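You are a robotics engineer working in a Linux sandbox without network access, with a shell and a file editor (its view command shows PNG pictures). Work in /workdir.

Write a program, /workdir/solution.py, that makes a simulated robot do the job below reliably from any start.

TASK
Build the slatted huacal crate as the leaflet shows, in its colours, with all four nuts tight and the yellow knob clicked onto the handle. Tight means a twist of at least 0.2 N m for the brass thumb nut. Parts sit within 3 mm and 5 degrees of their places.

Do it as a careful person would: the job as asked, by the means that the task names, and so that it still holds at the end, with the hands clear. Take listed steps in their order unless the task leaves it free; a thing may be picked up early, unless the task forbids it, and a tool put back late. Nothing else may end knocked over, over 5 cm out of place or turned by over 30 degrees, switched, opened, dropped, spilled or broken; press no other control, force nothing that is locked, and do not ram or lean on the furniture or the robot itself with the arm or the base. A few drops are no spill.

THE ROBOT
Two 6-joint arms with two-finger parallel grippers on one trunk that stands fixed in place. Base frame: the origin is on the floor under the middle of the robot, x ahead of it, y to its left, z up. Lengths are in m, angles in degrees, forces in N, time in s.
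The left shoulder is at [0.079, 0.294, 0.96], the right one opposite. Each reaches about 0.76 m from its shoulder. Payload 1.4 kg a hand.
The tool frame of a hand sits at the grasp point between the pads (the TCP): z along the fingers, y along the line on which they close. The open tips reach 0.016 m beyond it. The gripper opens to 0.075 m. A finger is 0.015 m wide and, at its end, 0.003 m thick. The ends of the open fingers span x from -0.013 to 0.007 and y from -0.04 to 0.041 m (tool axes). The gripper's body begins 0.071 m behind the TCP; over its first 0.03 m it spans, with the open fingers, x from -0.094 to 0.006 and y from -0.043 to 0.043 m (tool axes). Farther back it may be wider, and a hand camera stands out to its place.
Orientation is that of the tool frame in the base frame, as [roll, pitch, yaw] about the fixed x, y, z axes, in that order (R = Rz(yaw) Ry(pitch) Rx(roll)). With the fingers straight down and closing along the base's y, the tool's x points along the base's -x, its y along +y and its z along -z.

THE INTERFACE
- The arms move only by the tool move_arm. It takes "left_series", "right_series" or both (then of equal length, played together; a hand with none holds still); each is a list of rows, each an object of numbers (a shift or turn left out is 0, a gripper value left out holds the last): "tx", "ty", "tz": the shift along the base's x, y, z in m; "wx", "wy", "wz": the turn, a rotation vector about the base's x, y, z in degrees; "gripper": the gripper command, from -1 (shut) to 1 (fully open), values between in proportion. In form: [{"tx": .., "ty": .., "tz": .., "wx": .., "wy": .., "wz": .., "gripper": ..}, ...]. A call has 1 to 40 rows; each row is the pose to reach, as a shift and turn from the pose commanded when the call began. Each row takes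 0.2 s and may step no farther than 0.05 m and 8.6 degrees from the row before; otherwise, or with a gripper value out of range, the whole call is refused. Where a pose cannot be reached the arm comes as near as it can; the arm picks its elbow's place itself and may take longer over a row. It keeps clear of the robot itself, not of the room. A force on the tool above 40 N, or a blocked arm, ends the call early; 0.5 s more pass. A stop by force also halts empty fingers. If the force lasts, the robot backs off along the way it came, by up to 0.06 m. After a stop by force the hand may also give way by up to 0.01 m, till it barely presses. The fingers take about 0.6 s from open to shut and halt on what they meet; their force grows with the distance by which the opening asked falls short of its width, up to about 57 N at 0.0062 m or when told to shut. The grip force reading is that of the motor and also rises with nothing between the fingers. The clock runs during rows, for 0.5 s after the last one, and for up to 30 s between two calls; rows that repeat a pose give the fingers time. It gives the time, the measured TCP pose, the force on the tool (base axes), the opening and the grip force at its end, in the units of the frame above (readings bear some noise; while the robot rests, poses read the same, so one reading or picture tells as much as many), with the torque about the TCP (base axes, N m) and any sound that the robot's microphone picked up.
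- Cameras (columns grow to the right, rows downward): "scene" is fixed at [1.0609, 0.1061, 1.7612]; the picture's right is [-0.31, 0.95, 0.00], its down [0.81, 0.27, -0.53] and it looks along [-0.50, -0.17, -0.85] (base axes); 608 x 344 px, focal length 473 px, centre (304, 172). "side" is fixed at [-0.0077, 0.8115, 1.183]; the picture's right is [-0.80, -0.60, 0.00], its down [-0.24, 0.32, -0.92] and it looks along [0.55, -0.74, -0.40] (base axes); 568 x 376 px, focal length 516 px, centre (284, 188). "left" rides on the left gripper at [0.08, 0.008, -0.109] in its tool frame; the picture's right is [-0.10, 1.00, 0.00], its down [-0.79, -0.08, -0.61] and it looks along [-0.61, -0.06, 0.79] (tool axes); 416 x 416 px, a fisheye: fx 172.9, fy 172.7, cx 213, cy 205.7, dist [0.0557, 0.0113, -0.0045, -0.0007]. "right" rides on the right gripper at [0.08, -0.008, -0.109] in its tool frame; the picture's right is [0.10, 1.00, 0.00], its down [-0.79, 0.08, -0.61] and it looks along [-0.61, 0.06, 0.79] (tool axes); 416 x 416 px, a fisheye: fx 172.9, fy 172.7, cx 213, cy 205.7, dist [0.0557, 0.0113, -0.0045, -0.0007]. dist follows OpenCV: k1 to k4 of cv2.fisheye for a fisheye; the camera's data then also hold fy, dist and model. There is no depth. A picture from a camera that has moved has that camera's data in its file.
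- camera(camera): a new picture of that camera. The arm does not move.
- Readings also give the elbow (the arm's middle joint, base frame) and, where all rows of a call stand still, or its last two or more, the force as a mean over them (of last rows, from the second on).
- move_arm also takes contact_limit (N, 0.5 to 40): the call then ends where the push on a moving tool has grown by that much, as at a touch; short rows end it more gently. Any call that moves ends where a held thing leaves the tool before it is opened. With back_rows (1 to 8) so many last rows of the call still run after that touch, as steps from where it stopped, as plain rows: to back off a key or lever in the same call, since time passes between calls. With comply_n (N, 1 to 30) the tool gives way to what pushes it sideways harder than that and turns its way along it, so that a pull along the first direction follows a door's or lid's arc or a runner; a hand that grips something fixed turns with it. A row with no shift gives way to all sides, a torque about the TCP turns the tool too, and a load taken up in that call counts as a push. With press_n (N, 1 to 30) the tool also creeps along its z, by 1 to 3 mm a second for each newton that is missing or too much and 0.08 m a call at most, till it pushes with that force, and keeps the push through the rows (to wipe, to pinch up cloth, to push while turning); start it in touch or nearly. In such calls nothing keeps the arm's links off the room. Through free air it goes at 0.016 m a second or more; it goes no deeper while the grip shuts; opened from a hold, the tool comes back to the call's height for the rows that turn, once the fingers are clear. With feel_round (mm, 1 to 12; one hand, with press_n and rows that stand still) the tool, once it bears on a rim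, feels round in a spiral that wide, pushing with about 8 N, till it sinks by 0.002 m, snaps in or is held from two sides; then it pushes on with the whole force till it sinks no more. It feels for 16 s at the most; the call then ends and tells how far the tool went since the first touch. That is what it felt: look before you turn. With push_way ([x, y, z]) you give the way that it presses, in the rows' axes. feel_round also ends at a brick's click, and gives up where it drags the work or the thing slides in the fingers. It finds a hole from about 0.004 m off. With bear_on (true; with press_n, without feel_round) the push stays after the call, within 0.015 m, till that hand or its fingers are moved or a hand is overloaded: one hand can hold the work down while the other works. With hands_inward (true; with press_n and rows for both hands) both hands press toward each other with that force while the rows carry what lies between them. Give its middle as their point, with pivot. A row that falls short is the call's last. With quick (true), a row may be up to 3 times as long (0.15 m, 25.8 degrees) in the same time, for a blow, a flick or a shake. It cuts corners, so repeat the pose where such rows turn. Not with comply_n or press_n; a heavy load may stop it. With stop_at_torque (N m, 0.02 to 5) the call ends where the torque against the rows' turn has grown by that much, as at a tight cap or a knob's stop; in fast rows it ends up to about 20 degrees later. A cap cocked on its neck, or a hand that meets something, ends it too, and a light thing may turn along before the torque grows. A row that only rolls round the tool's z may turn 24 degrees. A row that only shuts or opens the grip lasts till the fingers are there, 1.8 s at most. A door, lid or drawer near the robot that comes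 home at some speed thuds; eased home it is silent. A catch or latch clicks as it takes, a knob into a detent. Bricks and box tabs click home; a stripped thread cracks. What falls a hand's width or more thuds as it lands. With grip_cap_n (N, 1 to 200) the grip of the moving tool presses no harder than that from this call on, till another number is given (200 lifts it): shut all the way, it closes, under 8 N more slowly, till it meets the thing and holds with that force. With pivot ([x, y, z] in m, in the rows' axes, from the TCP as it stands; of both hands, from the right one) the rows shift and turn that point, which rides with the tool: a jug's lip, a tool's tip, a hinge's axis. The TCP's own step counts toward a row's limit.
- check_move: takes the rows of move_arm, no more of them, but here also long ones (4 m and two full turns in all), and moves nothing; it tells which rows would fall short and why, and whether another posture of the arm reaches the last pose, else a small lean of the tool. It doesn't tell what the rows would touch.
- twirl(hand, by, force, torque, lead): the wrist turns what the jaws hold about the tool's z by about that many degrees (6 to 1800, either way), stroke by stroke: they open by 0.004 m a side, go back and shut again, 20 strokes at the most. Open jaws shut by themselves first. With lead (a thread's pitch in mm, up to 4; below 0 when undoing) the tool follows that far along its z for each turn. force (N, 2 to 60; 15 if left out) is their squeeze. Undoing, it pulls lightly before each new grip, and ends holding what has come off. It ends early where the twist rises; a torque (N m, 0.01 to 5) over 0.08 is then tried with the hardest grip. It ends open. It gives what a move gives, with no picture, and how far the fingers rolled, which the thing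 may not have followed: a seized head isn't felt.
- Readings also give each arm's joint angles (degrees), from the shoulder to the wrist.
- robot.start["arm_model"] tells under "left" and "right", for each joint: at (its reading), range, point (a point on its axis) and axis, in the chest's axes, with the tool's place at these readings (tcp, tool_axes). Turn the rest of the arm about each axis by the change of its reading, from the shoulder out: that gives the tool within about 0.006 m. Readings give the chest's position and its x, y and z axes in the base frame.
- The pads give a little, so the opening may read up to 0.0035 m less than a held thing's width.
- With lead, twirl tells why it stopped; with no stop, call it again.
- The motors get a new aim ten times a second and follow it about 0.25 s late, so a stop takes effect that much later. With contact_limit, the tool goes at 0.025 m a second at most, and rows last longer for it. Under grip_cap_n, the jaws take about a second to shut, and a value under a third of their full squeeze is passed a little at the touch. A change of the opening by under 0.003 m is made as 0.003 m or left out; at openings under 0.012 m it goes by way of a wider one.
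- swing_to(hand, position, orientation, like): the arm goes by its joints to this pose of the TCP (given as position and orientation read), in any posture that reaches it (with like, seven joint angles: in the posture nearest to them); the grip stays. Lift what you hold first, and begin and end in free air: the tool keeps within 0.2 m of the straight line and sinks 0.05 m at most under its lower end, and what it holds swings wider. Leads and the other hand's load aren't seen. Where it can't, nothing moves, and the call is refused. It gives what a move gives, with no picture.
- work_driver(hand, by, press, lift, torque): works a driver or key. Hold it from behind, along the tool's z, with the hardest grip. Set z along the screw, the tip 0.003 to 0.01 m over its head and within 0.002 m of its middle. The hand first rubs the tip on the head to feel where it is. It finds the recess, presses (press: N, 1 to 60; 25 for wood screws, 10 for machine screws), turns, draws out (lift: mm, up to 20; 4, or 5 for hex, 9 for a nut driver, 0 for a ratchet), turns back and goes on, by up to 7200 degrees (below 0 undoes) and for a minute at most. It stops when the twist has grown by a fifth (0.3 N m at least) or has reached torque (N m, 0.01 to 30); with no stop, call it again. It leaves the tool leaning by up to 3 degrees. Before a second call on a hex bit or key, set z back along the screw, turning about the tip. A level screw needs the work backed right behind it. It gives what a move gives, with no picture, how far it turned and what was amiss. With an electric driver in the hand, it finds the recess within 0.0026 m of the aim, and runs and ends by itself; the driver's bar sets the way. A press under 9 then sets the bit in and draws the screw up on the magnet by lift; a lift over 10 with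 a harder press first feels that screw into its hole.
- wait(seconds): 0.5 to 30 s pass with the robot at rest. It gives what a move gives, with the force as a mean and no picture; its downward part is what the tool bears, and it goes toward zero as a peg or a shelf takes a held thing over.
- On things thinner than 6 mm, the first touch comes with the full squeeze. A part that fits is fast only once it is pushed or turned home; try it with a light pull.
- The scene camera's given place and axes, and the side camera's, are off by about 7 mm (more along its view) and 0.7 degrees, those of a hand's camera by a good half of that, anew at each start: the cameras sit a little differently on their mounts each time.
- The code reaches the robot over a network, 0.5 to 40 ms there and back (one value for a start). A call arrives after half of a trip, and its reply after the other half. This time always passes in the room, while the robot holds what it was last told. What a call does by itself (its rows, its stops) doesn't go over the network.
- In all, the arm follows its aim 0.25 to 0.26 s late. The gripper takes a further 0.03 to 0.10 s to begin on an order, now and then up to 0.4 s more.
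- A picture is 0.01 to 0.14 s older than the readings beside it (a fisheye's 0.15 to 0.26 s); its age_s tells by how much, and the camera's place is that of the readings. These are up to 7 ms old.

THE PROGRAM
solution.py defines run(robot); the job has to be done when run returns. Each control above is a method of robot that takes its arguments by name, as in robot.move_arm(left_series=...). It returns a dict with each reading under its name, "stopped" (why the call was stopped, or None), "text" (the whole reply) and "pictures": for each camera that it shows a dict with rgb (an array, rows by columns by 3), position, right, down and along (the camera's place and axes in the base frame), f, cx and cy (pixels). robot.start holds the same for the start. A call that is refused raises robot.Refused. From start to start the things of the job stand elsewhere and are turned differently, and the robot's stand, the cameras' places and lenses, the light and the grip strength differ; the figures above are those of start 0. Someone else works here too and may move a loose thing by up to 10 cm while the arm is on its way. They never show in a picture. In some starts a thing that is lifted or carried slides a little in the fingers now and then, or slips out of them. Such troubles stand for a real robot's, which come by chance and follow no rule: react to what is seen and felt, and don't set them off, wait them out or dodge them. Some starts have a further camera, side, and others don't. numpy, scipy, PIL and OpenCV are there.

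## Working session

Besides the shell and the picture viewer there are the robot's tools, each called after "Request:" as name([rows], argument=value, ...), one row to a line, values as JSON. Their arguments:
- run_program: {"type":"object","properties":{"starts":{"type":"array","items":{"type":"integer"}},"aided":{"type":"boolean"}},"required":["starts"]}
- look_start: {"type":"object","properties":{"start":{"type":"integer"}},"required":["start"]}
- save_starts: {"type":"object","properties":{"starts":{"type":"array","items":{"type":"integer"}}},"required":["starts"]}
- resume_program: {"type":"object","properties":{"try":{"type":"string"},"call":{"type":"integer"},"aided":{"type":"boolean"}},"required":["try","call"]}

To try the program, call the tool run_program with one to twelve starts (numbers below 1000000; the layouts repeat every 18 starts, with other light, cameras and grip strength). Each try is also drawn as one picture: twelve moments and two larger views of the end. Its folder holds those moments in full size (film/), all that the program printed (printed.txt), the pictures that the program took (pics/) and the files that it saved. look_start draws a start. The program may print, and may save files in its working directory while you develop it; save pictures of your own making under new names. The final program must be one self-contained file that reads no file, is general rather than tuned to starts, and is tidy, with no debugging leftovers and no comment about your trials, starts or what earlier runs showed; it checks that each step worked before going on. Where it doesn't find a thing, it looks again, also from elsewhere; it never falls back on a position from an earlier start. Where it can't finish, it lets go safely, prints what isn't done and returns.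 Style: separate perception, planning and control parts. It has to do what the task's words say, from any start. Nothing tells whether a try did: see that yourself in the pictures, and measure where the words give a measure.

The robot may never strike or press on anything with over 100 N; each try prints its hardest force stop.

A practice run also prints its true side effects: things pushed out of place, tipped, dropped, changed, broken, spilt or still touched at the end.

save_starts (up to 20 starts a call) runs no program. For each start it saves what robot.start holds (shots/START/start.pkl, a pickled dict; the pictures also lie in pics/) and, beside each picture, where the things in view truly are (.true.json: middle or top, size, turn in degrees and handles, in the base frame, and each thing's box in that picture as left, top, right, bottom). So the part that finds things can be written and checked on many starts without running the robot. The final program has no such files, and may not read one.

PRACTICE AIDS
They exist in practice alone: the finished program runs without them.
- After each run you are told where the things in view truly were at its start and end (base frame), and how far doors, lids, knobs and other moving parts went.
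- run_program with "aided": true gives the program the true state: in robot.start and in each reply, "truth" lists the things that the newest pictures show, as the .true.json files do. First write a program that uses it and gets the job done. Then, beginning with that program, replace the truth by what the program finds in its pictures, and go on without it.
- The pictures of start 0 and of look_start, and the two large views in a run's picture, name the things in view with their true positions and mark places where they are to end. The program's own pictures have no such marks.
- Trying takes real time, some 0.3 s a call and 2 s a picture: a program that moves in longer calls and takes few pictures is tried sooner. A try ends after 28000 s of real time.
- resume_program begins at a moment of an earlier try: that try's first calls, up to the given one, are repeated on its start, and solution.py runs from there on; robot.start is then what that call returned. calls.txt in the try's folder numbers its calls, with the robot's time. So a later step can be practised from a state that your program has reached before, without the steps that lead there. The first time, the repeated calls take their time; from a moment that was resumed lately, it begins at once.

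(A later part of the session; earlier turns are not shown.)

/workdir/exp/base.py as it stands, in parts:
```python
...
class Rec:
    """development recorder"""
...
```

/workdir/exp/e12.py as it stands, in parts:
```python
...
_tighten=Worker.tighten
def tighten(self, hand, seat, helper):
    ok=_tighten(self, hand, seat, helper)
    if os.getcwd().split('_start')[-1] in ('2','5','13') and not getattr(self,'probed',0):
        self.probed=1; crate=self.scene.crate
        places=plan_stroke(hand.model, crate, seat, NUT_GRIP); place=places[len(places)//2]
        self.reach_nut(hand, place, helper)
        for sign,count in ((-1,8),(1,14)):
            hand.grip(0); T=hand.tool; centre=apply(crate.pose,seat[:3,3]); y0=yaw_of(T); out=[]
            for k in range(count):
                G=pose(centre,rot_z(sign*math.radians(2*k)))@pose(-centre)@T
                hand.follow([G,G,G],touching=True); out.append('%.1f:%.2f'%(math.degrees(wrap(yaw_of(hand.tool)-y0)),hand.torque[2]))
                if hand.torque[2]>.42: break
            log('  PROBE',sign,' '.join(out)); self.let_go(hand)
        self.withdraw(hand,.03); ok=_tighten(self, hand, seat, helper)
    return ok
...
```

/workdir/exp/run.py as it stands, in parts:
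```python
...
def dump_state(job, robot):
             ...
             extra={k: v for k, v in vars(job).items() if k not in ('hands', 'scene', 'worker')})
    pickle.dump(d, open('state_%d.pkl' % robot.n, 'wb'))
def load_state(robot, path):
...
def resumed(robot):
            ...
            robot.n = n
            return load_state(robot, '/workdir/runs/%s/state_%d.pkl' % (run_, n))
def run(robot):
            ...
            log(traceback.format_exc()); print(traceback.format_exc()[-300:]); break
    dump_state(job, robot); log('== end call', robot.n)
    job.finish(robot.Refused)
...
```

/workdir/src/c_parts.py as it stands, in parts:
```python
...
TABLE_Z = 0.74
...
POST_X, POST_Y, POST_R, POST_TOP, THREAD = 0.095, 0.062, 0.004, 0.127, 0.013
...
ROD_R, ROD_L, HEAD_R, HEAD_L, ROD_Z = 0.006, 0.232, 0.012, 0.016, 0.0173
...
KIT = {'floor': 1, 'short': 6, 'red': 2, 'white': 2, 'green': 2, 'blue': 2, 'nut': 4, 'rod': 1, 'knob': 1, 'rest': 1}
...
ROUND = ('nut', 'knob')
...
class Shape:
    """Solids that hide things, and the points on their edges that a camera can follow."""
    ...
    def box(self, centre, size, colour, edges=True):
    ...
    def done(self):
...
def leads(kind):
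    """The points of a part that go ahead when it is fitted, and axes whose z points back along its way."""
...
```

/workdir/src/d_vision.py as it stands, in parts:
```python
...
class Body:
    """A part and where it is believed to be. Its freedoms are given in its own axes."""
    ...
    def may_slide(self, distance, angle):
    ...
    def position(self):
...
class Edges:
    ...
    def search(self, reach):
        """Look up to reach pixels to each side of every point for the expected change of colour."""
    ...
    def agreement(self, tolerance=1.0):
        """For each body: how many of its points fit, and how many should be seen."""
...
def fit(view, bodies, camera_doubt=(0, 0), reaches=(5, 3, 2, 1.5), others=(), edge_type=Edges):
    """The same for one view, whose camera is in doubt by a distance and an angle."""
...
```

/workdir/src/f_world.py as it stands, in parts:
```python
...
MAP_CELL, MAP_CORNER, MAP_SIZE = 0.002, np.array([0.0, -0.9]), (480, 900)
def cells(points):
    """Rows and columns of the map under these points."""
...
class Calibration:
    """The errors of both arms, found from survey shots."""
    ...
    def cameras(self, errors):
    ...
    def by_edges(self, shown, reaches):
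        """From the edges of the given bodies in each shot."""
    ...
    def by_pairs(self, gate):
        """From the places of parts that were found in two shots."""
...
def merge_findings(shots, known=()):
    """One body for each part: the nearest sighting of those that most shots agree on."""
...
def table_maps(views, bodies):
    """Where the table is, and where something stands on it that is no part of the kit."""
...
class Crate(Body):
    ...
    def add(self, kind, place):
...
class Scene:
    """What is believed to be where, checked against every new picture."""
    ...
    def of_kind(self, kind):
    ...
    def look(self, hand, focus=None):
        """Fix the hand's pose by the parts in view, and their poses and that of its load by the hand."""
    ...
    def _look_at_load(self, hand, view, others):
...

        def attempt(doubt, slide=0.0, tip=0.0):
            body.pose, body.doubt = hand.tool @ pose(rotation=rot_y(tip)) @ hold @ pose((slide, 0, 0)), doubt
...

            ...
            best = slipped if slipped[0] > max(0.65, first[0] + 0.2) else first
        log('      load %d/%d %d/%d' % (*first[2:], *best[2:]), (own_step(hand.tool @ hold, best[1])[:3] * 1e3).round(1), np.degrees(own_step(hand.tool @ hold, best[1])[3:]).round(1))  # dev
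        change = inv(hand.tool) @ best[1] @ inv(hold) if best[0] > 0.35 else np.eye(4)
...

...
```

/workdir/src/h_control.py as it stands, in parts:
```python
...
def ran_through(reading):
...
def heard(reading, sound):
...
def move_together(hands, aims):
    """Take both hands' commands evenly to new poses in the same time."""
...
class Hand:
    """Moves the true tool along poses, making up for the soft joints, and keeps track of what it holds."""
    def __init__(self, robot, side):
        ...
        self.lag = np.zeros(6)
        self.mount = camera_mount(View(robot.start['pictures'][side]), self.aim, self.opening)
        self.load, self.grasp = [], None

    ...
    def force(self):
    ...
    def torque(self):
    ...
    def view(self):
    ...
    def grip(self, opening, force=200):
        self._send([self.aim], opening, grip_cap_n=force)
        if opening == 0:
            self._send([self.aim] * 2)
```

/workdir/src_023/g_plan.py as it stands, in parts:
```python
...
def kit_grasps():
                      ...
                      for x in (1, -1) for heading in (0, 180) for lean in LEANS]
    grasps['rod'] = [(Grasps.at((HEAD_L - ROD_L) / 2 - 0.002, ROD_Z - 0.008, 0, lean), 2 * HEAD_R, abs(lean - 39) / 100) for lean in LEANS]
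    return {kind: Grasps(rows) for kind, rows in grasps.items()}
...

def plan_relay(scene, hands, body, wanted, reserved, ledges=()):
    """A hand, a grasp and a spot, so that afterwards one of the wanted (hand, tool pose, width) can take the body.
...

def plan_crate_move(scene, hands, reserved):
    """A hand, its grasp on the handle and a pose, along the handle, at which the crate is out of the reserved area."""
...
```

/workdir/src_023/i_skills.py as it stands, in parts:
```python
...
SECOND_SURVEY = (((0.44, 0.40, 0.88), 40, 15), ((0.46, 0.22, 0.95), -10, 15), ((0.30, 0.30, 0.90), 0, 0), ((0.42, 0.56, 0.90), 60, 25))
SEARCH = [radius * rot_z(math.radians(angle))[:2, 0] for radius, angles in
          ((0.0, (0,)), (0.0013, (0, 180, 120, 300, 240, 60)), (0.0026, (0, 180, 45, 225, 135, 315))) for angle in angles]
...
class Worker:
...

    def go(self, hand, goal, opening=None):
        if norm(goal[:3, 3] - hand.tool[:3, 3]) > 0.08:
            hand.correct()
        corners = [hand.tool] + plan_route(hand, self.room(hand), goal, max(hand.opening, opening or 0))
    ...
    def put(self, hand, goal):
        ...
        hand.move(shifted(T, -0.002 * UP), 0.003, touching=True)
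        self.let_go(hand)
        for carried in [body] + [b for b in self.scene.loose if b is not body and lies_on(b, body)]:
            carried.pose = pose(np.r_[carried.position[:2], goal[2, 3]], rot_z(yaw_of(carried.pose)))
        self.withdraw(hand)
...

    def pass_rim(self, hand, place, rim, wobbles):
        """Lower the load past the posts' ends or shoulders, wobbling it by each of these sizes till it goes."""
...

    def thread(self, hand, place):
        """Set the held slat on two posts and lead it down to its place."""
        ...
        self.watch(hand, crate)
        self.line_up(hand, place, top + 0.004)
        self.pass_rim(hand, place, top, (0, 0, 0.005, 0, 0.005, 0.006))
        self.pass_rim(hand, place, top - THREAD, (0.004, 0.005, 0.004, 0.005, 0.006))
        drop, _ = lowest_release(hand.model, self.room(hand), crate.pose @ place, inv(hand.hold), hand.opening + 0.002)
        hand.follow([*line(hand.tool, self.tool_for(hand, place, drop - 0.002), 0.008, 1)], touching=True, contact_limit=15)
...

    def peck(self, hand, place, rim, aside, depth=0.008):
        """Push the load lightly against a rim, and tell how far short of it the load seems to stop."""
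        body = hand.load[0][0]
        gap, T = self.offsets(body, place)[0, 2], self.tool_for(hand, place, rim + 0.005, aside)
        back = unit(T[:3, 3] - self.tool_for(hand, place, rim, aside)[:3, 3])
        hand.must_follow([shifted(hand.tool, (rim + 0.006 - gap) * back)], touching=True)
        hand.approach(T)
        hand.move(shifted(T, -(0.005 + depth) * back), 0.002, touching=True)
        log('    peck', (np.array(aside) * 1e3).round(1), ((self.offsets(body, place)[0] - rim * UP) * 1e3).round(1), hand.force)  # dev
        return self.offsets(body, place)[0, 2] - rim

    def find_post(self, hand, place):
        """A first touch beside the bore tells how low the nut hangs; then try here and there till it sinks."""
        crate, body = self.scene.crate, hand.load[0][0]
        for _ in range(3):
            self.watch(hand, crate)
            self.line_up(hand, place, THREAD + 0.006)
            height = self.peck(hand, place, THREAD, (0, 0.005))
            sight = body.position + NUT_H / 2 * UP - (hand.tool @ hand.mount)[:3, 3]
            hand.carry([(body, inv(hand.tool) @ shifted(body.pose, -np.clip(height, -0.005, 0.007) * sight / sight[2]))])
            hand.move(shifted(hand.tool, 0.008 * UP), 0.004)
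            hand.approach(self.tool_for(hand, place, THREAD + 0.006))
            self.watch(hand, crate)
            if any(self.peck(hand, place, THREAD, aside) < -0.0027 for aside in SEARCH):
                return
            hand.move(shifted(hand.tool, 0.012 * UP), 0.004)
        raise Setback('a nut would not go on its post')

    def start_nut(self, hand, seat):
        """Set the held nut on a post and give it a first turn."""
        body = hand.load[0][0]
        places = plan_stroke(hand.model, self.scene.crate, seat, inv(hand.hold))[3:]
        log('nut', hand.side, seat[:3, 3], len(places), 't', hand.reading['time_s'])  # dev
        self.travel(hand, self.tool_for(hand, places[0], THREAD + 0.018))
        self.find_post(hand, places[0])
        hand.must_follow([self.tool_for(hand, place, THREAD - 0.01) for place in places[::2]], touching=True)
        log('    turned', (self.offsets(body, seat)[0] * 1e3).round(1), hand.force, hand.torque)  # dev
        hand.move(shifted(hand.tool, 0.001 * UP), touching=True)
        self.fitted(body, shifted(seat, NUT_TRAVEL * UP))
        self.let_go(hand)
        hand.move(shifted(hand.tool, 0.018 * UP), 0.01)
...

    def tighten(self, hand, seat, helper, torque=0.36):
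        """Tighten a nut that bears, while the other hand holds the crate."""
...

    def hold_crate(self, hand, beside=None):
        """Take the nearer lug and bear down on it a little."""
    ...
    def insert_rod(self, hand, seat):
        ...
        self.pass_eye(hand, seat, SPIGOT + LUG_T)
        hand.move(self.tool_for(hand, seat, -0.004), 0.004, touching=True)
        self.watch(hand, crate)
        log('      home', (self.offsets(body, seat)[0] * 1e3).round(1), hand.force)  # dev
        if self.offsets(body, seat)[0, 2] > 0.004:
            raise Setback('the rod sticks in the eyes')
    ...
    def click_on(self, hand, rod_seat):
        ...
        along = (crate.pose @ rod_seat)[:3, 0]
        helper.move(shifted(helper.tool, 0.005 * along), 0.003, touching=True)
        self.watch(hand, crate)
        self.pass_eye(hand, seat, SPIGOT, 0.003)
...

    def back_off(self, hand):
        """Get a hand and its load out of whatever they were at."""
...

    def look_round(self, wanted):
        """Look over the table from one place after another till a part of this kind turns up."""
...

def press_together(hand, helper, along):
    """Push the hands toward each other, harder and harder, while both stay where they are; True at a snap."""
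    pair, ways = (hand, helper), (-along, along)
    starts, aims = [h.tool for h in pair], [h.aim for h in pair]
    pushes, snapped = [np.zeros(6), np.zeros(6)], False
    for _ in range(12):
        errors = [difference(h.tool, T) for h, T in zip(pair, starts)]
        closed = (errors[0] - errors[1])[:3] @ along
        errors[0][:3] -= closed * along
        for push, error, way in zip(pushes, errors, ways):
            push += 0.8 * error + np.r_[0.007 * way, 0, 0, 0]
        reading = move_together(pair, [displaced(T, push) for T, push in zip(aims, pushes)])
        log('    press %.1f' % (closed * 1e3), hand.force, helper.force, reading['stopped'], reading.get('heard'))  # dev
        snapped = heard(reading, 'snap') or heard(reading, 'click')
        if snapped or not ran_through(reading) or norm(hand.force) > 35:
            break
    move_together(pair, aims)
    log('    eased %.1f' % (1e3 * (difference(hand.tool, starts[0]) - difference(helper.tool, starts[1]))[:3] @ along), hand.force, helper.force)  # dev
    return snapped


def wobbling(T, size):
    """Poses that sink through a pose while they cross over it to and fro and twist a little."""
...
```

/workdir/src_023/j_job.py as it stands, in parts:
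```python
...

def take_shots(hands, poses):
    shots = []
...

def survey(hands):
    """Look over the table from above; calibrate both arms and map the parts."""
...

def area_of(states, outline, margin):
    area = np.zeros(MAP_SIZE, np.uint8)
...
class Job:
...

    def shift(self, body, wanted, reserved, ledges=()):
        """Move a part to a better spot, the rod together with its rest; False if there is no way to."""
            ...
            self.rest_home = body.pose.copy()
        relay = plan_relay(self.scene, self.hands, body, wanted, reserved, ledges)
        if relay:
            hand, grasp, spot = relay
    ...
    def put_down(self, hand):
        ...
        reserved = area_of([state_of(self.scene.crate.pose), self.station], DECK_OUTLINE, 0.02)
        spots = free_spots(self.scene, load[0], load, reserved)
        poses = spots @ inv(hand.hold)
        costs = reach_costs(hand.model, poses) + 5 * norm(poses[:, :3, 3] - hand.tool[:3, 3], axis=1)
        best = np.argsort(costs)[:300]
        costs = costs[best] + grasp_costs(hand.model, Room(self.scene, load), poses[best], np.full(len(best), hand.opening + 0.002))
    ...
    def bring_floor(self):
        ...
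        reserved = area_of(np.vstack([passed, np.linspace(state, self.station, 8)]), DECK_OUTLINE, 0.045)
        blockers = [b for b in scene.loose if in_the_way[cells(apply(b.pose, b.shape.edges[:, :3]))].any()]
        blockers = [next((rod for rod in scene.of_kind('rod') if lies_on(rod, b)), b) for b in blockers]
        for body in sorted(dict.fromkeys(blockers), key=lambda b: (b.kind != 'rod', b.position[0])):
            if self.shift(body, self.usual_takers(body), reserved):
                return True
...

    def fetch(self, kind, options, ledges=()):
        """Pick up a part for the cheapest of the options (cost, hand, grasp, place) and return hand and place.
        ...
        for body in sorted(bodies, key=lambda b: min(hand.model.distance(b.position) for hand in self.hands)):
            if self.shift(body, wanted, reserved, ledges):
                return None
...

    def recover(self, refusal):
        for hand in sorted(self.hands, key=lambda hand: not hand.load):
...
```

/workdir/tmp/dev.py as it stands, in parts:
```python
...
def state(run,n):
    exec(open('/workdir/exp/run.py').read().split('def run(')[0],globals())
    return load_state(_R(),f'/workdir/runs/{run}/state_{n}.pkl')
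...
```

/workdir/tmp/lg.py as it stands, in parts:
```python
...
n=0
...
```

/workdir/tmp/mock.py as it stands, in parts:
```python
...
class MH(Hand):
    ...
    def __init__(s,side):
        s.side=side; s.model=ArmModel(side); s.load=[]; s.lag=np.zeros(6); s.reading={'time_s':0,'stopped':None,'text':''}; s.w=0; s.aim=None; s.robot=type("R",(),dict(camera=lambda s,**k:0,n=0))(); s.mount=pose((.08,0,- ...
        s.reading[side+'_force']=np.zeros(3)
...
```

View /workdir/tmp/a.png

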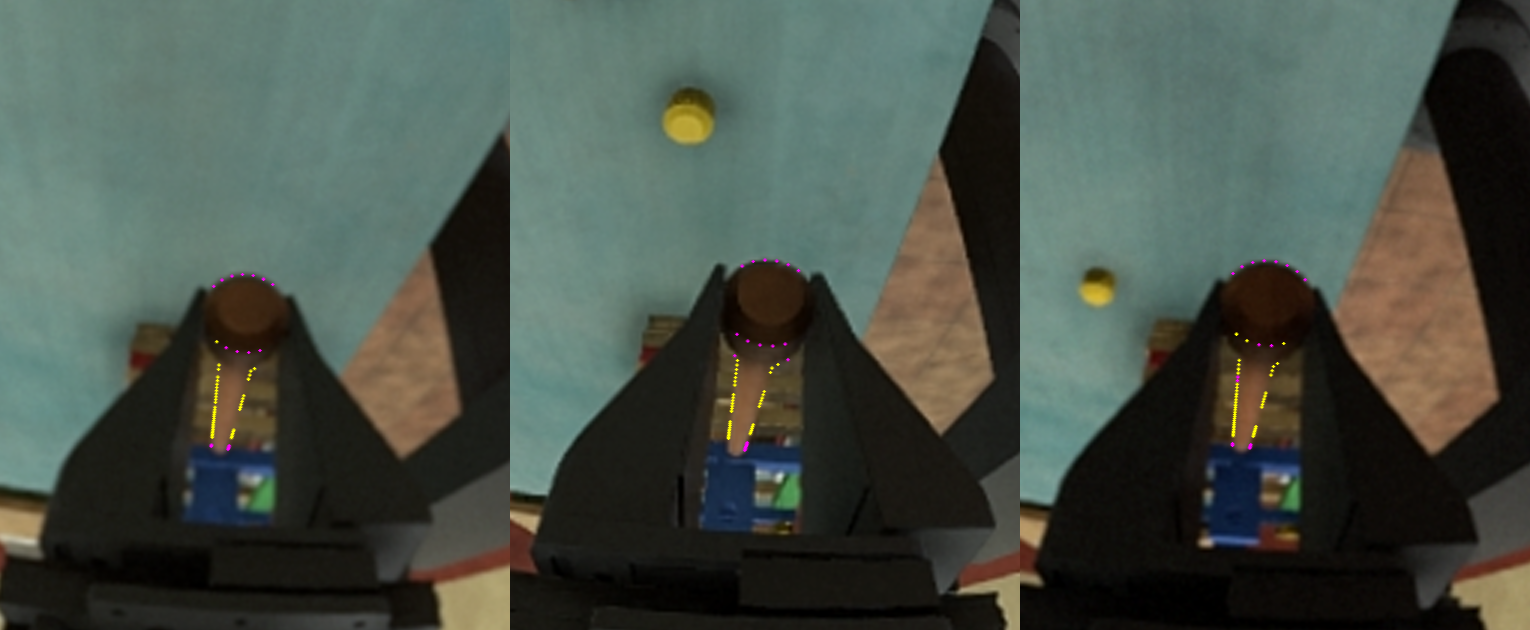

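```bash
cd /workdir; for s in 2 3 5 7 12; do grep -E "^== step" runs/023_start$s/dev.txt | awk '$5<1560' | tail -1; grep -m1 "stroke" runs/023_start$s/dev.txt | sed 's/.*\] *\(.*\[.*\]\).*/\1/' | cut -c1-150; grep "stroke" runs/023_start$s/dev.txt | tail -1 | cut -c1-200; done; python3 tmp/lg.py 023_start12 1215 1240 'nut|turned|SETB|run down|step' ; python3 - <<'E'
import re,collections
for s in (5,):
    L=[l for l in open(f'/workdir/runs/023_start{s}/calls.txt')]
    print(collections.Counter(l.split()[-1] for l in L[:1500]))
    print([ (int(m[1]),int(m[2])) for l in open(f'/workdir/runs/023_start{s}/dev.txt') for m in [re.match(r'== step \d+ call (\d+) cpu (\d+)',l)] if m])
E
python3 tmp/lg.py 023_start5 0 1500 '^pick|^pull|^run|^tigh|^rod|^knob' | cut -d' ' -f1-3 | tr '\n' ';'
```

```text
== step 34 call 1558 cpu 95 t 2384.7
[364.   24.7  94.5]
    stroke 13 w 0.0259 [ 1.1  0.7 -0.1] [ 0.08  0.14 -0.06] stopped in row 13 (right hand): the torque grew by the amoun [360.1  19.2  92.1] 2445.9 
== step 37 call 1517 cpu 93 t 2363.8
[365.3  24.3  82.1]
    stroke 16 w 0.0239 [ 0.8  0.2 -0.7] [ 0.13 -0.02 -0.04] stopped in row 15 (right hand): the torque grew by the amoun [363.3  24.4  81.9] 2357.7 
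== step 36 call 1552 cpu 100 t 2336.0
[367.1  37.5  94.3]
    stroke 17 w 0.0242 [ 0.8 -0.2 -0.5] [ 0.06  0.03 -0.02] stopped in row 16 (right hand): the torque grew by the amoun [365.2  33.6  92.3] 2144.7 
== step 35 call 1494 cpu 82 t 2306.4
[366.6  27.1  89.1]
    stroke 38 w 0.024 [ 0.6 -0.4 -0.1] [ 0.01  0.02 -0.01] stopped in row 12 (right hand): the torque grew by the amoun [361.1  23.7  88.6] 2301.1 
== step 38 call 1504 cpu 93 t 2270.4
[371.3  28.9  93.4]
    stroke 17 w 0.0241 [ 0.2 -0.4 -1.2] [ 0.08  0.   -0.01] stopped in row 16 (right hand): the torque grew by the amoun [365.2  20.8  91.1] 2159.2 
SETBACK 1228 a pose is out of reach 
== step 34 call 1228 cpu 74 t 1847.4 
run down right [-0.095 -0.062 0.113] 
Counter({'move_arm': 1223, 'camera': 277})
[(28, 12), (51, 13), (73, 15), (96, 16), (116, 17), (133, 18), (149, 19), (165, 20), (193, 21), (224, 22), (252, 24), (279, 25), (306, 26), (333, 28), (367, 29), (446, 33), (476, 34), (505, 35), (529, 36), (546, 37), (578, 39), (607, 40), (658, 43), (701, 45), (783, 48), (819, 51), (909, 55), (1032, 61), (1125, 67), (1181, 68), (1273, 77), (1368, 81), (1413, 85), (1486, 94), (1508, 96), (1537, 99), (1552, 100), (1562, 102), (1589, 105), (1603, 106), (1643, 109), (1653, 111), (1702, 115), (1746, 119)]
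pick right rest;pick right blue;pick left nut;pick left red;pull left [0.438;pull right [0.52;pull right [0.324;pick right short;pick right short;pick left red;pick left red;pick right short;pick right short;pick left white;pick left white;pick right short;pick right short;pick left green;pick left green;pick right blue;pick right blue;pick left nut;run down left;pick left nut;run down left;pick left nut;run down right;pick left nut;run down right;tighten left [0.095;tighten left [0.095;tighten left [0.095;tighten right [-0.095;tighten right [-0.095;pick right rod;rod right t;pick left knob;
```

```bash
cd /workdir; grep -n -B14 -A3 "SETBACK 1228" runs/023_start12/dev.txt | tr -s ' ' | cut -c1-150; python3 tmp/cl.py 023_start12 1224 1232 | cut -c1-150
```

```text
711- load 6/8 6/8 [ 0.3 -0. 0. ] [ 0. -0. -0.]
712- over [ 2.4 1.5 -1. ]
713- look 1201 [-0.2 0.4 0.2] 0.09 *flo337/710
714- load 5/8 9/11 [-1.3 -0.1 -0.5] [ 0. -8.8 0. ]
715- over [-0.8 -0.1 0.9]
716- peck [0. 5.] [-0.5 6. -2.9] [-0.6 0. 0.9]
717- look 1208 [ 0. -0. -0.9] 0.14 *flo328/643
718- load 14/14 14/14 [-0.2 -0. -0. ] [ 0. 0. -0.]
719- peck [0. 0.] [0.7 1. 0.5] [ 1.6 -0.1 0.8]
720- peck [1.3 0. ] [ 1.4 -1.3 -2.6] [ 1.3 -0.5 -0.3]
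721- peck [-1.3 0. ] [-1. -0.9 0.3] [ 1.2 -0.8 2. ]
722- peck [-0.6 1.1] [-1.1 1.4 0. ] [0.2 1.7 1.4]
723- peck [ 0.7 -1.1] [ 0.5 -1. -4.6] [ 0.6 -0.4 1.4]
724- turned [-3.3 1.1 9.1] [ 2.3 -2.7 2.6] [-0.03 0.06 0.03]
725:SETBACK 1228 a pose is out of reach
726-== step 34 call 1228 cpu 74 t 1847.4
727-run down right [-0.095 -0.062 0.113]
728- look 1233 [ 0.5 -2.2 0.5] 0.14 *flo354/1069
1224 l 6 cmd -1 1 -2 / 0 0 -0  pos 440.3 -54.7 888.6 yaw -164.8 F 0 2 -1 T -0.01 0.01 -0.01 w 23.8 
1225 l 8 cmd 0 -0 -13 / -0 -0 0  pos 440.3 -55.1 879.3 yaw -164.7 F 1 -0 1 T 0.03 -0.06 0.01 w 23.8 
1226 l 17 cmd -5 -6 -1 / -4 -0 -128  pos 435.2 -63.8 880.9 yaw 68.5 F 2 -3 3 T -0.03 0.06 0.03 w 23.8 
1227 l 2 cmd -1 -3 7 / -1 1 0  pos 435.6 -62.9 880.2 yaw 69.2 F -1 1 -2 T -0.07 0.03 -0.01 w 23.8 
1228 l 1 cmd 0 0 0 / 0 0 0 g-0.07 pos 434.7 -63.4 879.4 yaw 69.1 F 1 -1 0 T 0.01 0.0 0.0 w 35.0 
1229 l 20 cmd -156 495 92 / 17 14 126  pos 279.3 428.6 974.8 yaw -164.1 F -1 0 -1 T 0.0 -0.05 -0.04 w 35.0 
1230 l 2 cmd -24 9 -5 / 1 1 8  pos 255.1 437.0 970.4 yaw -155.8 F 0 -0 -1 T 0.0 -0.01 -0.03 w 35.0 
1231 r 20 cmd 182 352 -55 / 9 -5 156 g-0.01 pos 446.7 -89.2 920.3 yaw -46.9 F -4 -3 -0 T 0.02 0.0 -0.01 w 35.3 
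1232 r 2 cmd -7 29 -7 / 1 -0 8 g-0.01 pos 439.3 -60.8 912.7 yaw -38.6 F -1 -1 -0 T 0.0 -0.03 -0.04 w 35.3 
```

```bash
cd /workdir; python3 - <<'E'
import re
for s in (2,3,5,7,10,12,13,16,17):
    kind=None;n=0
    for l in open(f'/workdir/runs/023_start{s}/dev.txt'):
        if l.startswith('pick'): kind=l.split()[2]
        m=re.search(r'look (\d+)',l)
        if m: n=int(m[1])
        m=re.search(r'load (\d+)/(\d+) (\d+)/(\d+) \[(.*?)\] \[(.*?)\]',l)
        if m and kind!='rod' and (m[1],m[2])!=(m[3],m[4]): print(s,n,kind,re.sub(r'\s+',' ',l))
E
```

```text
2 894 nut  load 9/14 14/14 [-2.2 0. 1.4] [-0. -2.8 0. ] 
2 1037 nut  load 5/12 9/12 [-0.7 -0. 1.3] [-0. -1.8 0. ] 
2 1178 nut  load 6/9 12/12 [ 1.4 -0.1 -1. ] [ 0. -5.1 0. ] 
2 1318 nut  load 0/9 6/10 [-0.8 -0. -1.9] [ 0. -0.4 -0. ] 
3 836 green  load 33/70 46/68 [-1.6 0.3 4.2] [-0. 0.8 -0.2] 
3 839 green  load 34/69 54/69 [ 2. 0. -3.] [ 0. -1.1 0.2] 
3 870 blue  load 38/173 150/175 [ 0.5 -0. -10.2] [-0.2 -0.4 0. ] 
3 946 nut  load 8/14 13/13 [-3. 0. 1.] [ 0. -2.9 -0. ] 
3 1071 nut  load 7/13 13/13 [-2.3 0. 1.5] [-0. -3.1 0. ] 
3 1319 nut  load 8/14 14/14 [-2.7 -0.1 1.2] [ 0. -3.5 0. ] 
5 90 nut  load 7/14 12/13 [-2. 0.1 2.5] [-0. -1.6 -0. ] 
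5 798 nut  load 8/14 13/14 [ 0.4 -0.1 0.2] [ 0. -6.6 0. ] 
5 988 nut  load 5/8 9/10 [ 2.5 0. -1.7] [ -0. -10.4 -0. ] 
5 1142 nut  load 8/14 14/14 [-3.1 -0. 0.8] [-0. -4.1 0. ] 
5 1620 knob  load 0/13 13/19 [-7.1 -0. 0.9] [ 0. 11.8 -0. ] 
5 1733 knob  load 6/11 12/17 [-0.5 -0.1 0.5] [ 0. 11.3 -0. ] 
7 883 nut  load 8/14 13/13 [-1.2 0.1 1.6] [-0. -2.3 0. ] 
7 1146 nut  load 9/14 14/14 [-2.1 0. 1.3] [-0. -2.5 0. ] 
10 661 nut  load 9/14 14/14 [-2.7 -0.1 1.3] [ 0. -3. -0.] 
12 111 nut  load 3/8 8/11 [ 0.5 -0. -0.8] [-0. -6.8 -0. ] 
12 819 nut  load 7/14 12/14 [-1.7 -0. 1.6] [-0. -2.3 0. ] 
12 1201 nut  load 5/8 9/11 [-1.3 -0.1 -0.5] [ 0. -8.8 0. ] 
17 44 rest  load 31/70 45/67 [-0.3 0.5 1.9] [-0. -0.3 -0.4] 
```

```bash
cd /workdir; cat > tmp/ed.py <<'E'
def sub(f,a,b,n=1):
    f='/workdir/src/'+f; s=open(f).read(); assert s.count(a)>=1,(f,a); open(f,'w').write(s.replace(a,b,n))
def span(f,a,b,new):
    f='/workdir/src/'+f; s=open(f).read(); i=s.index(a); j=s.index(b,i+1) if b else len(s); open(f,'w').write(s[:i]+new+s[j:])
E
python3 - <<'E'
exec(open('/workdir/tmp/ed.py').read())
span('f_world.py','        def attempt(doubt','        log(\'      load','''        def attempt(doubt, slide=(0.0, 0.0, 0.0), tip=0.0):
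            body.pose, body.doubt = hand.tool @ pose(rotation=rot_y(tip)) @ hold @ pose(slide), doubt
            edges = fit(view, [body], (0, 0), (6, 4, 2.5, 1.5, 1.5), others, Outline if body.kind == 'nut' else Edges)
            matched, shown = edges.agreement()
            return matched[0] / (shown[0] + 2), body.pose, matched[0], shown[0]

        tight = np.r_[np.where(across, 0.0005, np.where(upright, 0.0003, 0.002)), 0, 0, 0 if body.kind in ROUND else 0.008]
        loose = np.r_[np.where(across, 0.0005, 0.003), np.where(across, 0.05, 0.008) * (body.kind not in ROUND)]
        best = first = attempt(np.array([0.0005, 0.0007, 0.002, 0, 0.015, 0.008]) if body.kind == 'rod' else tight)
        if first[0] < 0.6:
            slides = [-depth * UP for depth in (0, 0.005, 0.01)] + [d * np.cross(across, UP) for d in (0.008, -0.008, 0.016, -0.016)]
            tips = () if body.kind in ROUND else (0.04, 0.08, 0.13) if body.kind == 'rod' else (0.1, 0.2)
            slipped = max([attempt(loose, slide) for slide in slides] + [attempt(loose, tip=way * tip) for tip in tips for way in (1, -1)],
                          key=lambda result: result[0])
            best = slipped if slipped[0] > max(0.65, first[0] + 0.2) else first
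''')
sub('g_plan.py','Grasps.at((HEAD_L - ROD_L) / 2 - 0.002, ROD_Z - 0.008, 0, lean), 2 * HEAD_R, abs(lean - 39) / 100)','Grasps.at((HEAD_L - ROD_L) / 2 - 0.006, ROD_Z - 0.008, 0, lean), 2 * HEAD_R, abs(lean - 39) / 30)')
# relay planning with the finished crate in mind
span('g_plan.py','def plan_relay','def plan_crate_move','''def later_room(scene, crate_pose):
    """The room once the crate is built, give or take a little, and the loose parts are gone."""
    shape = Shape()
    shape.box((0, 0, 0.08), (2 * POST_X + 0.05, 2 * POST_Y + 0.05, 0.16), 'wood')
    return Room(scene, scene.bodies, [Body('floor', crate_pose, shape.done())])


def boxed_in(hands, room, body):
    """Whether no hand can get at a part."""
    grasps = GRASPS[body.kind]
    return not any(np.isfinite(grasp_costs(hand.model, room, body.pose @ grasps.poses, grasps.widths)).any() for hand in hands)


def plan_relay(scene, hands, body, wanted, reserved, later=None):
    """A hand, a grasp and a spot, so that afterwards one of the wanted (hand, tool pose, width) can take the body.

    Where there is no such spot, one that is nearer to a hand that is wanted."""
    grasps = GRASPS[body.kind]
    moved = [body] + (scene.of_kind('rod') if body.kind == 'rest' else [])
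    room, spots = Room(scene, moved), free_spots(scene, body, moved, reserved)
    if not len(spots):
        return None
    homes = np.array([hand.model.chain.base[:2] + (0.34, 0) for hand in {hand for hand, _, _ in wanted}])
    away = norm(spots[:, None, :2, 3] - homes, axis=2).min(1)
    onward = np.array([reach_costs(hand.model, spots @ T) for hand, T, _ in wanted])
    must_leave = reserved[cells(apply(body.pose, body.shape.edges[:, :3]))].any() or later is not None
    progress = must_leave | (away < norm(body.position[:2] - homes, axis=1).min() - 0.04)
    worth = np.minimum(onward.min(0), np.where(progress, 5, np.inf)) + 3 * away + norm(spots[:, :2, 3] - body.position[:2], axis=1)
    options = []
    for hand in hands:
        costs = pick_costs(hand, scene, body)
        for g in np.argsort(costs)[:8]:
            total = costs[g] + worth + reach_costs(hand.model, spots @ grasps.poses[g])
            options += [(total[s], hand, g, s) for s in np.argsort(total)[:300] if np.isfinite(total[s])]
    for _, hand, g, s in sorted(options, key=lambda option: option[0]):
        needs = [(room, hand, grasps.poses[g], grasps.widths[g])]
        if np.isfinite(onward[:, s].min()):
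            needs += [(r, *wanted[onward[:, s].argmin()]) for r in (room, later) if r]
        if all(np.isfinite(grasp_costs(h.model, r, (spots[s] @ T)[None], np.array([w]))[0]) for r, h, T, w in needs):
            return hand, g, spots[s]
    return None


''')
# ---- control
sub('h_control.py','self.load, self.grasp = [], None','self.load, self.grasp, self.shut = [], None, False')
sub('h_control.py','''        self._send([self.aim], opening, grip_cap_n=force)
        if opening == 0:''','''        self.shut = opening == 0
        self._send([self.aim], opening, grip_cap_n=force)
        if self.shut:''')
sub('i_skills.py','''    def go(self, hand, goal, opening=None):
''','''    def go(self, hand, goal, opening=None):
        self.come_free(hand)
''')
sub('i_skills.py',"carried.pose = pose(np.r_[carried.position[:2], goal[2, 3]], rot_z","carried.pose = pose(np.r_[carried.position[:2], TABLE_Z], rot_z")
span('i_skills.py','    def pass_rim','    def thread','''    def peck(self, hand, place, rim, aside, depth=0.008):
        """Push the load lightly against a rim, and tell how far short of it the load seems to stop."""
        body, T = hand.load[0][0], self.tool_for(hand, place, rim + 0.005, aside)
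        back = unit(T[:3, 3] - self.tool_for(hand, place, rim, aside)[:3, 3])
        gap = self.offsets(body, place)[:, 2].min() - rim
        if gap < 0.002:
            hand.must_follow([shifted(hand.tool, (0.006 - gap) * back)], touching=True)
        if gap < 0.002 or norm(self.offsets(body, place)[:, :2] - aside, axis=1).max() > 0.0008:
            hand.approach(T)
        hand.move(shifted(T, -(0.005 + depth) * back), 0.002, touching=True)
        log('    peck', (np.array(aside) * 1e3).round(1), ((self.offsets(body, place) - rim * UP) * 1e3).round(1).ravel(), hand.force)  # dev
        return self.offsets(body, place)[:, 2].max() - rim

    def lift_off(self, hand, place, rim):
        hand.move(shifted(hand.tool, (rim + 0.006 - self.offsets(hand.load[0][0], place)[:, 2].min()) * UP), 0.006)
        self.scene.look(hand, self.scene.crate)

    def pass_ends(self, hand, place, top):
        """Try the slat here and there till it is on the ends of both posts."""
        for k, aside in enumerate(SEARCH + SEARCH[:7]):
            if k % 3 == 1:
                self.lift_off(hand, place, top)
            if k == 0 or k % 3 == 1:
                self.line_up(hand, place, top + 0.004)
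            if self.peck(hand, place, top, 1.4 * aside, 0.013) < -0.006:
                return
        raise Setback('a slat would not go on the posts')

    def pass_shoulders(self, hand, place, rim):
        """Wobble the slat past the ends of the threads."""
        for size in (0.004, 0.005, 0.004, 0.005, 0.006, 0.004, 0.005, 0.006):
            T = self.tool_for(hand, place, rim)
            hand.must_follow([*wobbling(T, size), *[shifted(T, -depth * UP) for depth in (0.005, 0.009, 0.013, 0.013)]], touching=True)
            heights = self.offsets(hand.load[0][0], place)[:, 2] - rim
            log('    down', size * 1e3, (heights * 1e3).round(1), np.round(hand.force))  # dev
            if heights.max() < -0.006:
                return
            self.lift_off(hand, place, rim)
        raise Setback('a slat sticks at the threads')

''')
sub('i_skills.py','''        self.line_up(hand, place, top + 0.004)
        self.pass_rim(hand, place, top, (0, 0, 0.005, 0, 0.005, 0.006))
        self.pass_rim(hand, place, top - THREAD, (0.004, 0.005, 0.004, 0.005, 0.006))
''','''        self.pass_ends(hand, place, top)
        self.pass_shoulders(hand, place, top - THREAD)
''')
span('i_skills.py','''    def peck(self, hand, place, rim, aside, depth=0.008):
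        """Push the load lightly against a rim, and tell how far short of it the load seems to stop."""
        body = hand.load[0][0]''','    def find_post','')
sub('i_skills.py','''        self.let_go(hand)
        hand.move(shifted(hand.tool, 0.018 * UP), 0.01)
''','''        self.let_go(hand)
        self.withdraw(hand, 0.025)
''')
span('i_skills.py','    def tighten','    def hold_crate','''    def tighten(self, hand, seat, helper):
        """Tighten a nut that bears, while the other hand holds the crate; True once it has twice withstood the torque."""
        places = plan_stroke(hand.model, self.scene.crate, seat, NUT_GRIP)
        strokes = [places[max(0, len(places) // 2 + first):][:7] for first in (-9, -4, 2)]
        log('tighten', hand.side, seat[:3, 3])  # dev
        self.reach_nut(hand, strokes[0][0], helper)
        withstood = 0
        for places in strokes * 3:
            if withstood < 2:
                withstood += self.stroke(hand, seat, places, 0.03, 200, TIGHT)[1]
        self.withdraw(hand, 0.03)
        return withstood == 2

''')
sub('i_skills.py','SEARCH = [','TIGHT = 0.38\nSEARCH = [')
sub('i_skills.py','self.tool_for(hand, seat, -0.004), 0.004','self.tool_for(hand, seat, -0.008), 0.004')
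sub('i_skills.py','if self.offsets(body, seat)[0, 2] > 0.004:','if self.offsets(body, seat)[0, 2] > 0.008:')
sub('i_skills.py','''        helper.move(shifted(helper.tool, 0.005 * along), 0.003, touching=True)
        self.watch(hand, crate)''','''        helper.move(shifted(helper.tool, 0.008 * along), 0.003, touching=True)
        self.scene.look(hand, crate)''')
span('i_skills.py','    def back_off','    def look_round','''    def come_free(self, hand):
        """Let go of whatever a hand holds fast, or draw its load back out of the crate."""
        if hand.shut and not hand.load:
            self.let_go(hand, PLAY_WIDE)
            self.withdraw(hand)
        elif hand.load:
            body, crate = hand.load[0][0], Room(self.scene, self.scene.loose)
            back, points = body.pose[:3, :3] @ leads(body.kind)[1][:, 2], outline_points(body.shape)
            clear = [d for d in np.arange(0, 0.27, 0.01) if crate.clear(shifted(body.pose, d * back + 0.003 * UP), points, 0)]
            if clear and clear[0] > 0:
                log('  draw back', clear[0])  # dev
                hand.move(shifted(hand.tool, (clear[0] + 0.008) * back), 0.006, touching=True)

    def back_off(self, hand):
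        """Get a hand and its load out of whatever they were at."""
        if hand.load and hand.opening < 0.006:
            log('  lost', hand.load[0][0].kind)  # dev
            self.scene.loose = [b for b in self.scene.loose if b not in dict(hand.load)]
            hand.carry([])
        if hand.shut:
            self.come_free(hand)
        elif hand in self.away:
            self.withdraw(hand)

''')
span('i_skills.py','def press_together','def wobbling','''def press_together(hand, helper, along):
    """Push the hands toward each other, harder and harder, while both stay where they are; True at a snap."""
    pair, ways = (hand, helper), (-along, along)
    starts, aims = [h.tool for h in pair], [h.aim for h in pair]
    pushes, snapped = [np.zeros(6), np.zeros(6)], False
    for _ in range(14):
        errors = [difference(h.tool, T) for h, T in zip(pair, starts)]
        closed = (errors[0] - errors[1])[:3] @ along
        errors[0][:3] -= closed * along
        for h, push, error, way in zip(pair, pushes, errors, ways):
            push += 0.8 * error + np.r_[0.007 * way + 0.0007 * h.force[2] * UP, 0, 0, 0]
        reading = move_together(pair, [displaced(T, push) for T, push in zip(aims, pushes)])
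        log('    press %.1f' % (closed * 1e3), hand.force, helper.force, (errors[0][:3] * 1e3).round(1), (errors[1][:3] * 1e3).round(1), (reading['stopped'] or '')[:70], reading.get('heard'))  # dev
        snapped = heard(reading, 'snap') or heard(reading, 'click')
        if snapped or not ran_through(reading) or norm(hand.force) > 35:
            break
    move_together(pair, aims)
    log('    eased %.1f' % (1e3 * (difference(hand.tool, starts[0]) - difference(helper.tool, starts[1]))[:3] @ along), hand.force, helper.force)  # dev
    return snapped


''')
# ---- job
span('j_job.py','def survey','def area_of','''def map_shots(hands, shots):
    """Calibrate both arms by the survey shots; returns the parts that they show."""
    rough = [(shot, slats) for shot in shots for slats in [rough_slats(shot.view)] if slats]
    Calibration(hands, [shot for shot, _ in rough]).by_edges([slats for _, slats in rough], (7, 6, 4, 3, 2, 1.5))
    calibration = Calibration(hands, shots)
    for shot, T in zip(shots, calibration.cameras(calibration.errors)):
        shot.view.pose = T
        shot.found = find(shot.view, KIT)
    for gate in (0, 0.02, 0.01):
        calibration.by_pairs(gate)
    bodies = [body.may_slide(0.01, 0.05) for body in merge_findings(shots)]
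    calibration.by_edges([[b for b in bodies if norm(b.position - shot.view.pose[:3, 3]) < 0.5] for shot in shots], (6, 4, 3, 2, 1.5))
    return bodies


def survey(hands):
    """Look over the table from above, and from more places if the floor doesn't show."""
    shots = []
    for poses in (SURVEY, SECOND_SURVEY + (PARK,)):
        shots += take_shots(hands, poses)
        bodies = map_shots(hands, shots)
        if any(body.kind == 'floor' for body in bodies):
            return Scene(bodies, *table_maps([shot.view for shot in shots], bodies))
    return None


''')
sub('j_job.py','def shift(self, body, wanted, reserved, ledges=()):','def shift(self, body, wanted, reserved, later=None):')
sub('j_job.py','body, wanted, reserved, ledges)\n        if relay','body, wanted, reserved, later)\n        if relay')
sub('j_job.py','def fetch(self, kind, options, ledges=()):','def fetch(self, kind, options):')
sub('j_job.py','if self.shift(body, wanted, reserved, ledges):','if self.shift(body, wanted, reserved):')
sub('j_job.py','''        spots = free_spots(self.scene, load[0], load, reserved)
        poses = spots @ inv(hand.hold)
''','''        spots = free_spots(self.scene, load[0], load, reserved)
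        spots[:, 2, 3] += max(0.0, 0.002 - apply(inv(hand.hold), TIP_CORNERS)[:, 2].min())
        poses = spots @ inv(hand.hold)
''')
sub('j_job.py','''        blockers = [b for b in scene.loose if in_the_way[cells(apply(b.pose, b.shape.edges[:, :3]))].any()]
''','''        later = later_room(scene, pose_of(self.station))
        blockers = [b for b in scene.loose if in_the_way[cells(apply(b.pose, b.shape.edges[:, :3]))].any()
                    or not pull and b.kind != 'rest' and norm(b.position[:2] - self.station[:2]) < 0.22 and boxed_in(self.hands, later, b)]
''')
sub('j_job.py','self.usual_takers(body), reserved):','self.usual_takers(body), reserved, later):')
span('j_job.py','    def recover',None,'''    def work(self, refusal):
        """Go on step by step till all is done, or till setbacks leave no hope of getting further."""
        for _ in range(MOST_STEPS):
            before = len(self.scene.crate.parts), len(self.tight)
            try:
                if not self.step():
                    return
            except (Setback, refusal) as setback:
                print(f'Setback: {setback}')
                log('SETBACK', self.hands[0].robot.n, setback)  # dev
                self.setbacks += 1
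                for hand in sorted(self.hands, key=lambda hand: not hand.load):
                    with contextlib.suppress(Setback, refusal):
                        self.worker.back_off(hand)
            if (len(self.scene.crate.parts), len(self.tight)) > before:
                self.setbacks = 0
            if self.setbacks >= MOST_SETBACKS:
                return

    def finish(self, refusal):
        """Put down what is still held, and take the hands clear."""
        for hand in sorted(self.hands, key=lambda hand: not hand.load):
            with contextlib.suppress(Setback, refusal):
                if hand.load:
                    self.put_down(hand)
            with contextlib.suppress(Setback, refusal):
                if hand.load:
                    self.worker.let_go(hand)
                    self.worker.withdraw(hand)
                self.worker.park(hand)


def run(robot):
    hands = [Hand(robot, side) for side in ('left', 'right')]
    scene = survey(hands)
    if scene is None:
        print("Nothing is done: the crate's floor was not found.")
        return
    job = Job(hands, scene)
    try:
        job.work(robot.Refused)
    finally:
        job.finish(robot.Refused)
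    left = list(dict.fromkeys(name for name, _ in job.tasks()))
    print(f"Not done: {', '.join(left)}." if left else 'The crate is built.')
''')
sub('j_job.py','def take_shots','MOST_STEPS, MOST_SETBACKS = 150, 9\n\n\ndef take_shots')
E
cat > exp/run2.py <<'E'

import traceback, glob
exec_src=None
def dump_state(job, robot):
    sc = job.scene; B = sc.bodies
    d = dict(hands=[dict(errors=h.model.errors, drift=h.model.drift, lag=h.lag, mount=h.mount, aim=h.aim, reading={k: v for k, v in h.reading.items() if k != 'pictures'},
                         grasp=h.grasp, shut=h.shut, load=[(B.index(b), T) for b, T in h.load]) for h in job.hands],
             bodies=[(b.kind, b.pose) for b in B], parts=sc.crate.parts, table=np.packbits(sc.table), clutter=np.packbits(sc.clutter),
             away=[h.side for h in job.worker.away],
             extra={k: v for k, v in vars(job).items() if k not in ('hands', 'scene', 'worker')})
    pickle.dump(d, open('state_%d.pkl' % robot.n, 'wb'))
def load_state(robot, path):
    d = pickle.load(open(path, 'rb')); hands = []
    un = lambda a: np.unpackbits(a).reshape(MAP_SIZE) > 0
    sc = Scene([Body(k, T) for k, T in d['bodies']], un(d['table']), un(d['clutter']))
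    for k, T in d['parts']: sc.crate.add(k, T)
    for side, s in zip(('left', 'right'), d['hands']):
        h = Hand.__new__(Hand); h.robot, h.side, h.model = robot, side, ArmModel(side)
        h.model.set_errors(s['errors']); h.model.drift = s['drift']; h.lag, h.mount, h.aim, h.reading = s['lag'], s['mount'], s['aim'], s['reading']
        h.load = [(sc.bodies[i], T) for i, T in s['load']]; h.grasp = s.get('grasp'); h.shut = s.get('shut', bool(h.load)); hands.append(h)
    job = Job(hands, sc); job.worker.away = [h for h in hands if h.side in d['away']]
    vars(job).update(d['extra'])
    return job
_run, _step = run, Job.step
def step(job):
    robot = job.hands[0].robot
    dump_state(job, robot); log('== step call', robot.n, 'cpu', round(time.process_time()), 't', max(h.reading['time_s'] for h in job.hands))
    Job.last = job
    if robot.n > MAXCALLS: return False
    return _step(job)
Job.step = step
def run(robot):
    robot = Rec(robot)
    try:
        if robot.start['time_s'] > 1:
            robot.n = RESUME[1]; job = load_state(robot, '/workdir/runs/%s/state_%d.pkl' % RESUME)
            job.work(robot.Refused); job.finish(robot.Refused); print('left:', [name for name, _ in job.tasks()][:1])
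        else:
            _run(robot)
    except Exception:
        log(traceback.format_exc()); print(traceback.format_exc()[-400:])
    job = Job.last; dump_state(job, robot); log('== end call', robot.n); print('calls', robot.n)
    robot.camera(camera='scene')
E
echo "MOST_SETBACKS=4; MAXCALLS=2300; RESUME=None" > exp/e13.py
cat > bld.sh <<'E'
#!/bin/bash
cd /workdir; ./mk.sh src/[a-j]_*.py exp/base.py exp/run2.py exp/${1:-e13}.py
E
chmod +x bld.sh; ./bld.sh; sed -i "s#exp/run.py').read().split('def run(')\[0\]#exp/run2.py').read().split('_run, _step')[0]#" tmp/dev.py
sed -i 's/s.load=\[\]; s.lag/s.load=[]; s.shut=False; s.lag/' tmp/mock.py; grep -n "if a\[0\]=='thread'" tmp/mock.py; (timeout 550 python3 tmp/mock.py 0 1 2 3 4 5 6 7 8 > tmp/m1.txt 2>&1 &  timeout 550 python3 tmp/mock.py 9 10 11 12 13 14 15 16 17 > tmp/m2.txt 2>&1; wait); cat tmp/m1.txt tmp/m2.txt | sed -E 's/l:nut\(0,[0-9]+\) NUTl[0-9]+ RUN[lr]/N/g; s/r:nut\(0,[0-9]+\) NUTr[0-9]+ RUN[lr]/M/g'
```

```text
40:    if a[0]=='thread': return '#'
0 cpu 16 robot 1180 r:rest(70,18) >0.40,-0.60 l:nut(0,0) >0.40,0.30 l:red(-47,45) >0.38,0.46 PULLr16 PULLr16 PULLr4 ##############N53 RUNl N53 RUNr N52 RUNl N HOLDr TIGHl TIGHl HOLDl TIGHr TIGHr r:rod(-114,32) RODr HOLDl l:knob(0,32) >0.40,0.30 l:knob(0,30) KNOBl CRATEl0.18 r:rest(-70,18) >0.41,-0.07
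1 cpu 16 robot 1196 r:rest(70,45) >0.46,-0.40 l:nut(0,0) >0.36,0.38 l:red(-5,25) >0.58,0.16 PULLr9 l:white(5,18) >0.34,0.44 l:nut(0,0) >0.48,0.36 ##############N53 RUNl N53 RUNl N53 RUNr N HOLDr TIGHl TIGHl HOLDl TIGHr TIGHr r:rod(-114,32) RODr HOLDl l:knob(0,22) KNOBl CRATEl0.20 r:rest(-70,18) >0.31,-0.04
Traceback (most recent call last):
  File "/workdir/tmp/mock.py", line 46, in <module>
    sc,H=scene_of(s); J=mock_job(sc,H); LOG.clear(); t=time.time(); ims.append(plan_img(sc.bodies)); shown=False
         ~~~~~~~~^^^
  File "/workdir/tmp/mock.py", line 31, in scene_of
    d=pickle.load(open('/workdir/tmp/scenes.pkl','rb'))[s]; H=[MH('left'),MH('right')]
      ~~~~~~~~~~~~~~~~~~~~~~~~~~~~~~~~~~~~~~~~~~~~~~~~~^^^
KeyError: 2
9 cpu 16 robot 1194 r:rest(-70,10) >0.32,-0.44 l:nut(0,0) >0.40,0.30 PULLr9 PULLl16 l:red(5,18) >0.38,0.36 ##############N53 RUNl N53 RUNr N52 RUNl N HOLDr TIGHl TIGHl HOLDl TIGHr TIGHr r:rod(-114,32) RODr HOLDl r:knob(0,0) >0.36,-0.14 l:knob(0,30) KNOBl CRATEr-0.15 r:rest(70,25) >0.36,0.10
Traceback (most recent call last):
  File "/workdir/tmp/mock.py", line 46, in <module>
    sc,H=scene_of(s); J=mock_job(sc,H); LOG.clear(); t=time.time(); ims.append(plan_img(sc.bodies)); shown=False
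         ~~~~~~~~^^^
  File "/workdir/tmp/mock.py", line 31, in scene_of
    d=pickle.load(open('/workdir/tmp/scenes.pkl','rb'))[s]; H=[MH('left'),MH('right')]
      ~~~~~~~~~~~~~~~~~~~~~~~~~~~~~~~~~~~~~~~~~~~~~~~~~^^^
KeyError: 10
```

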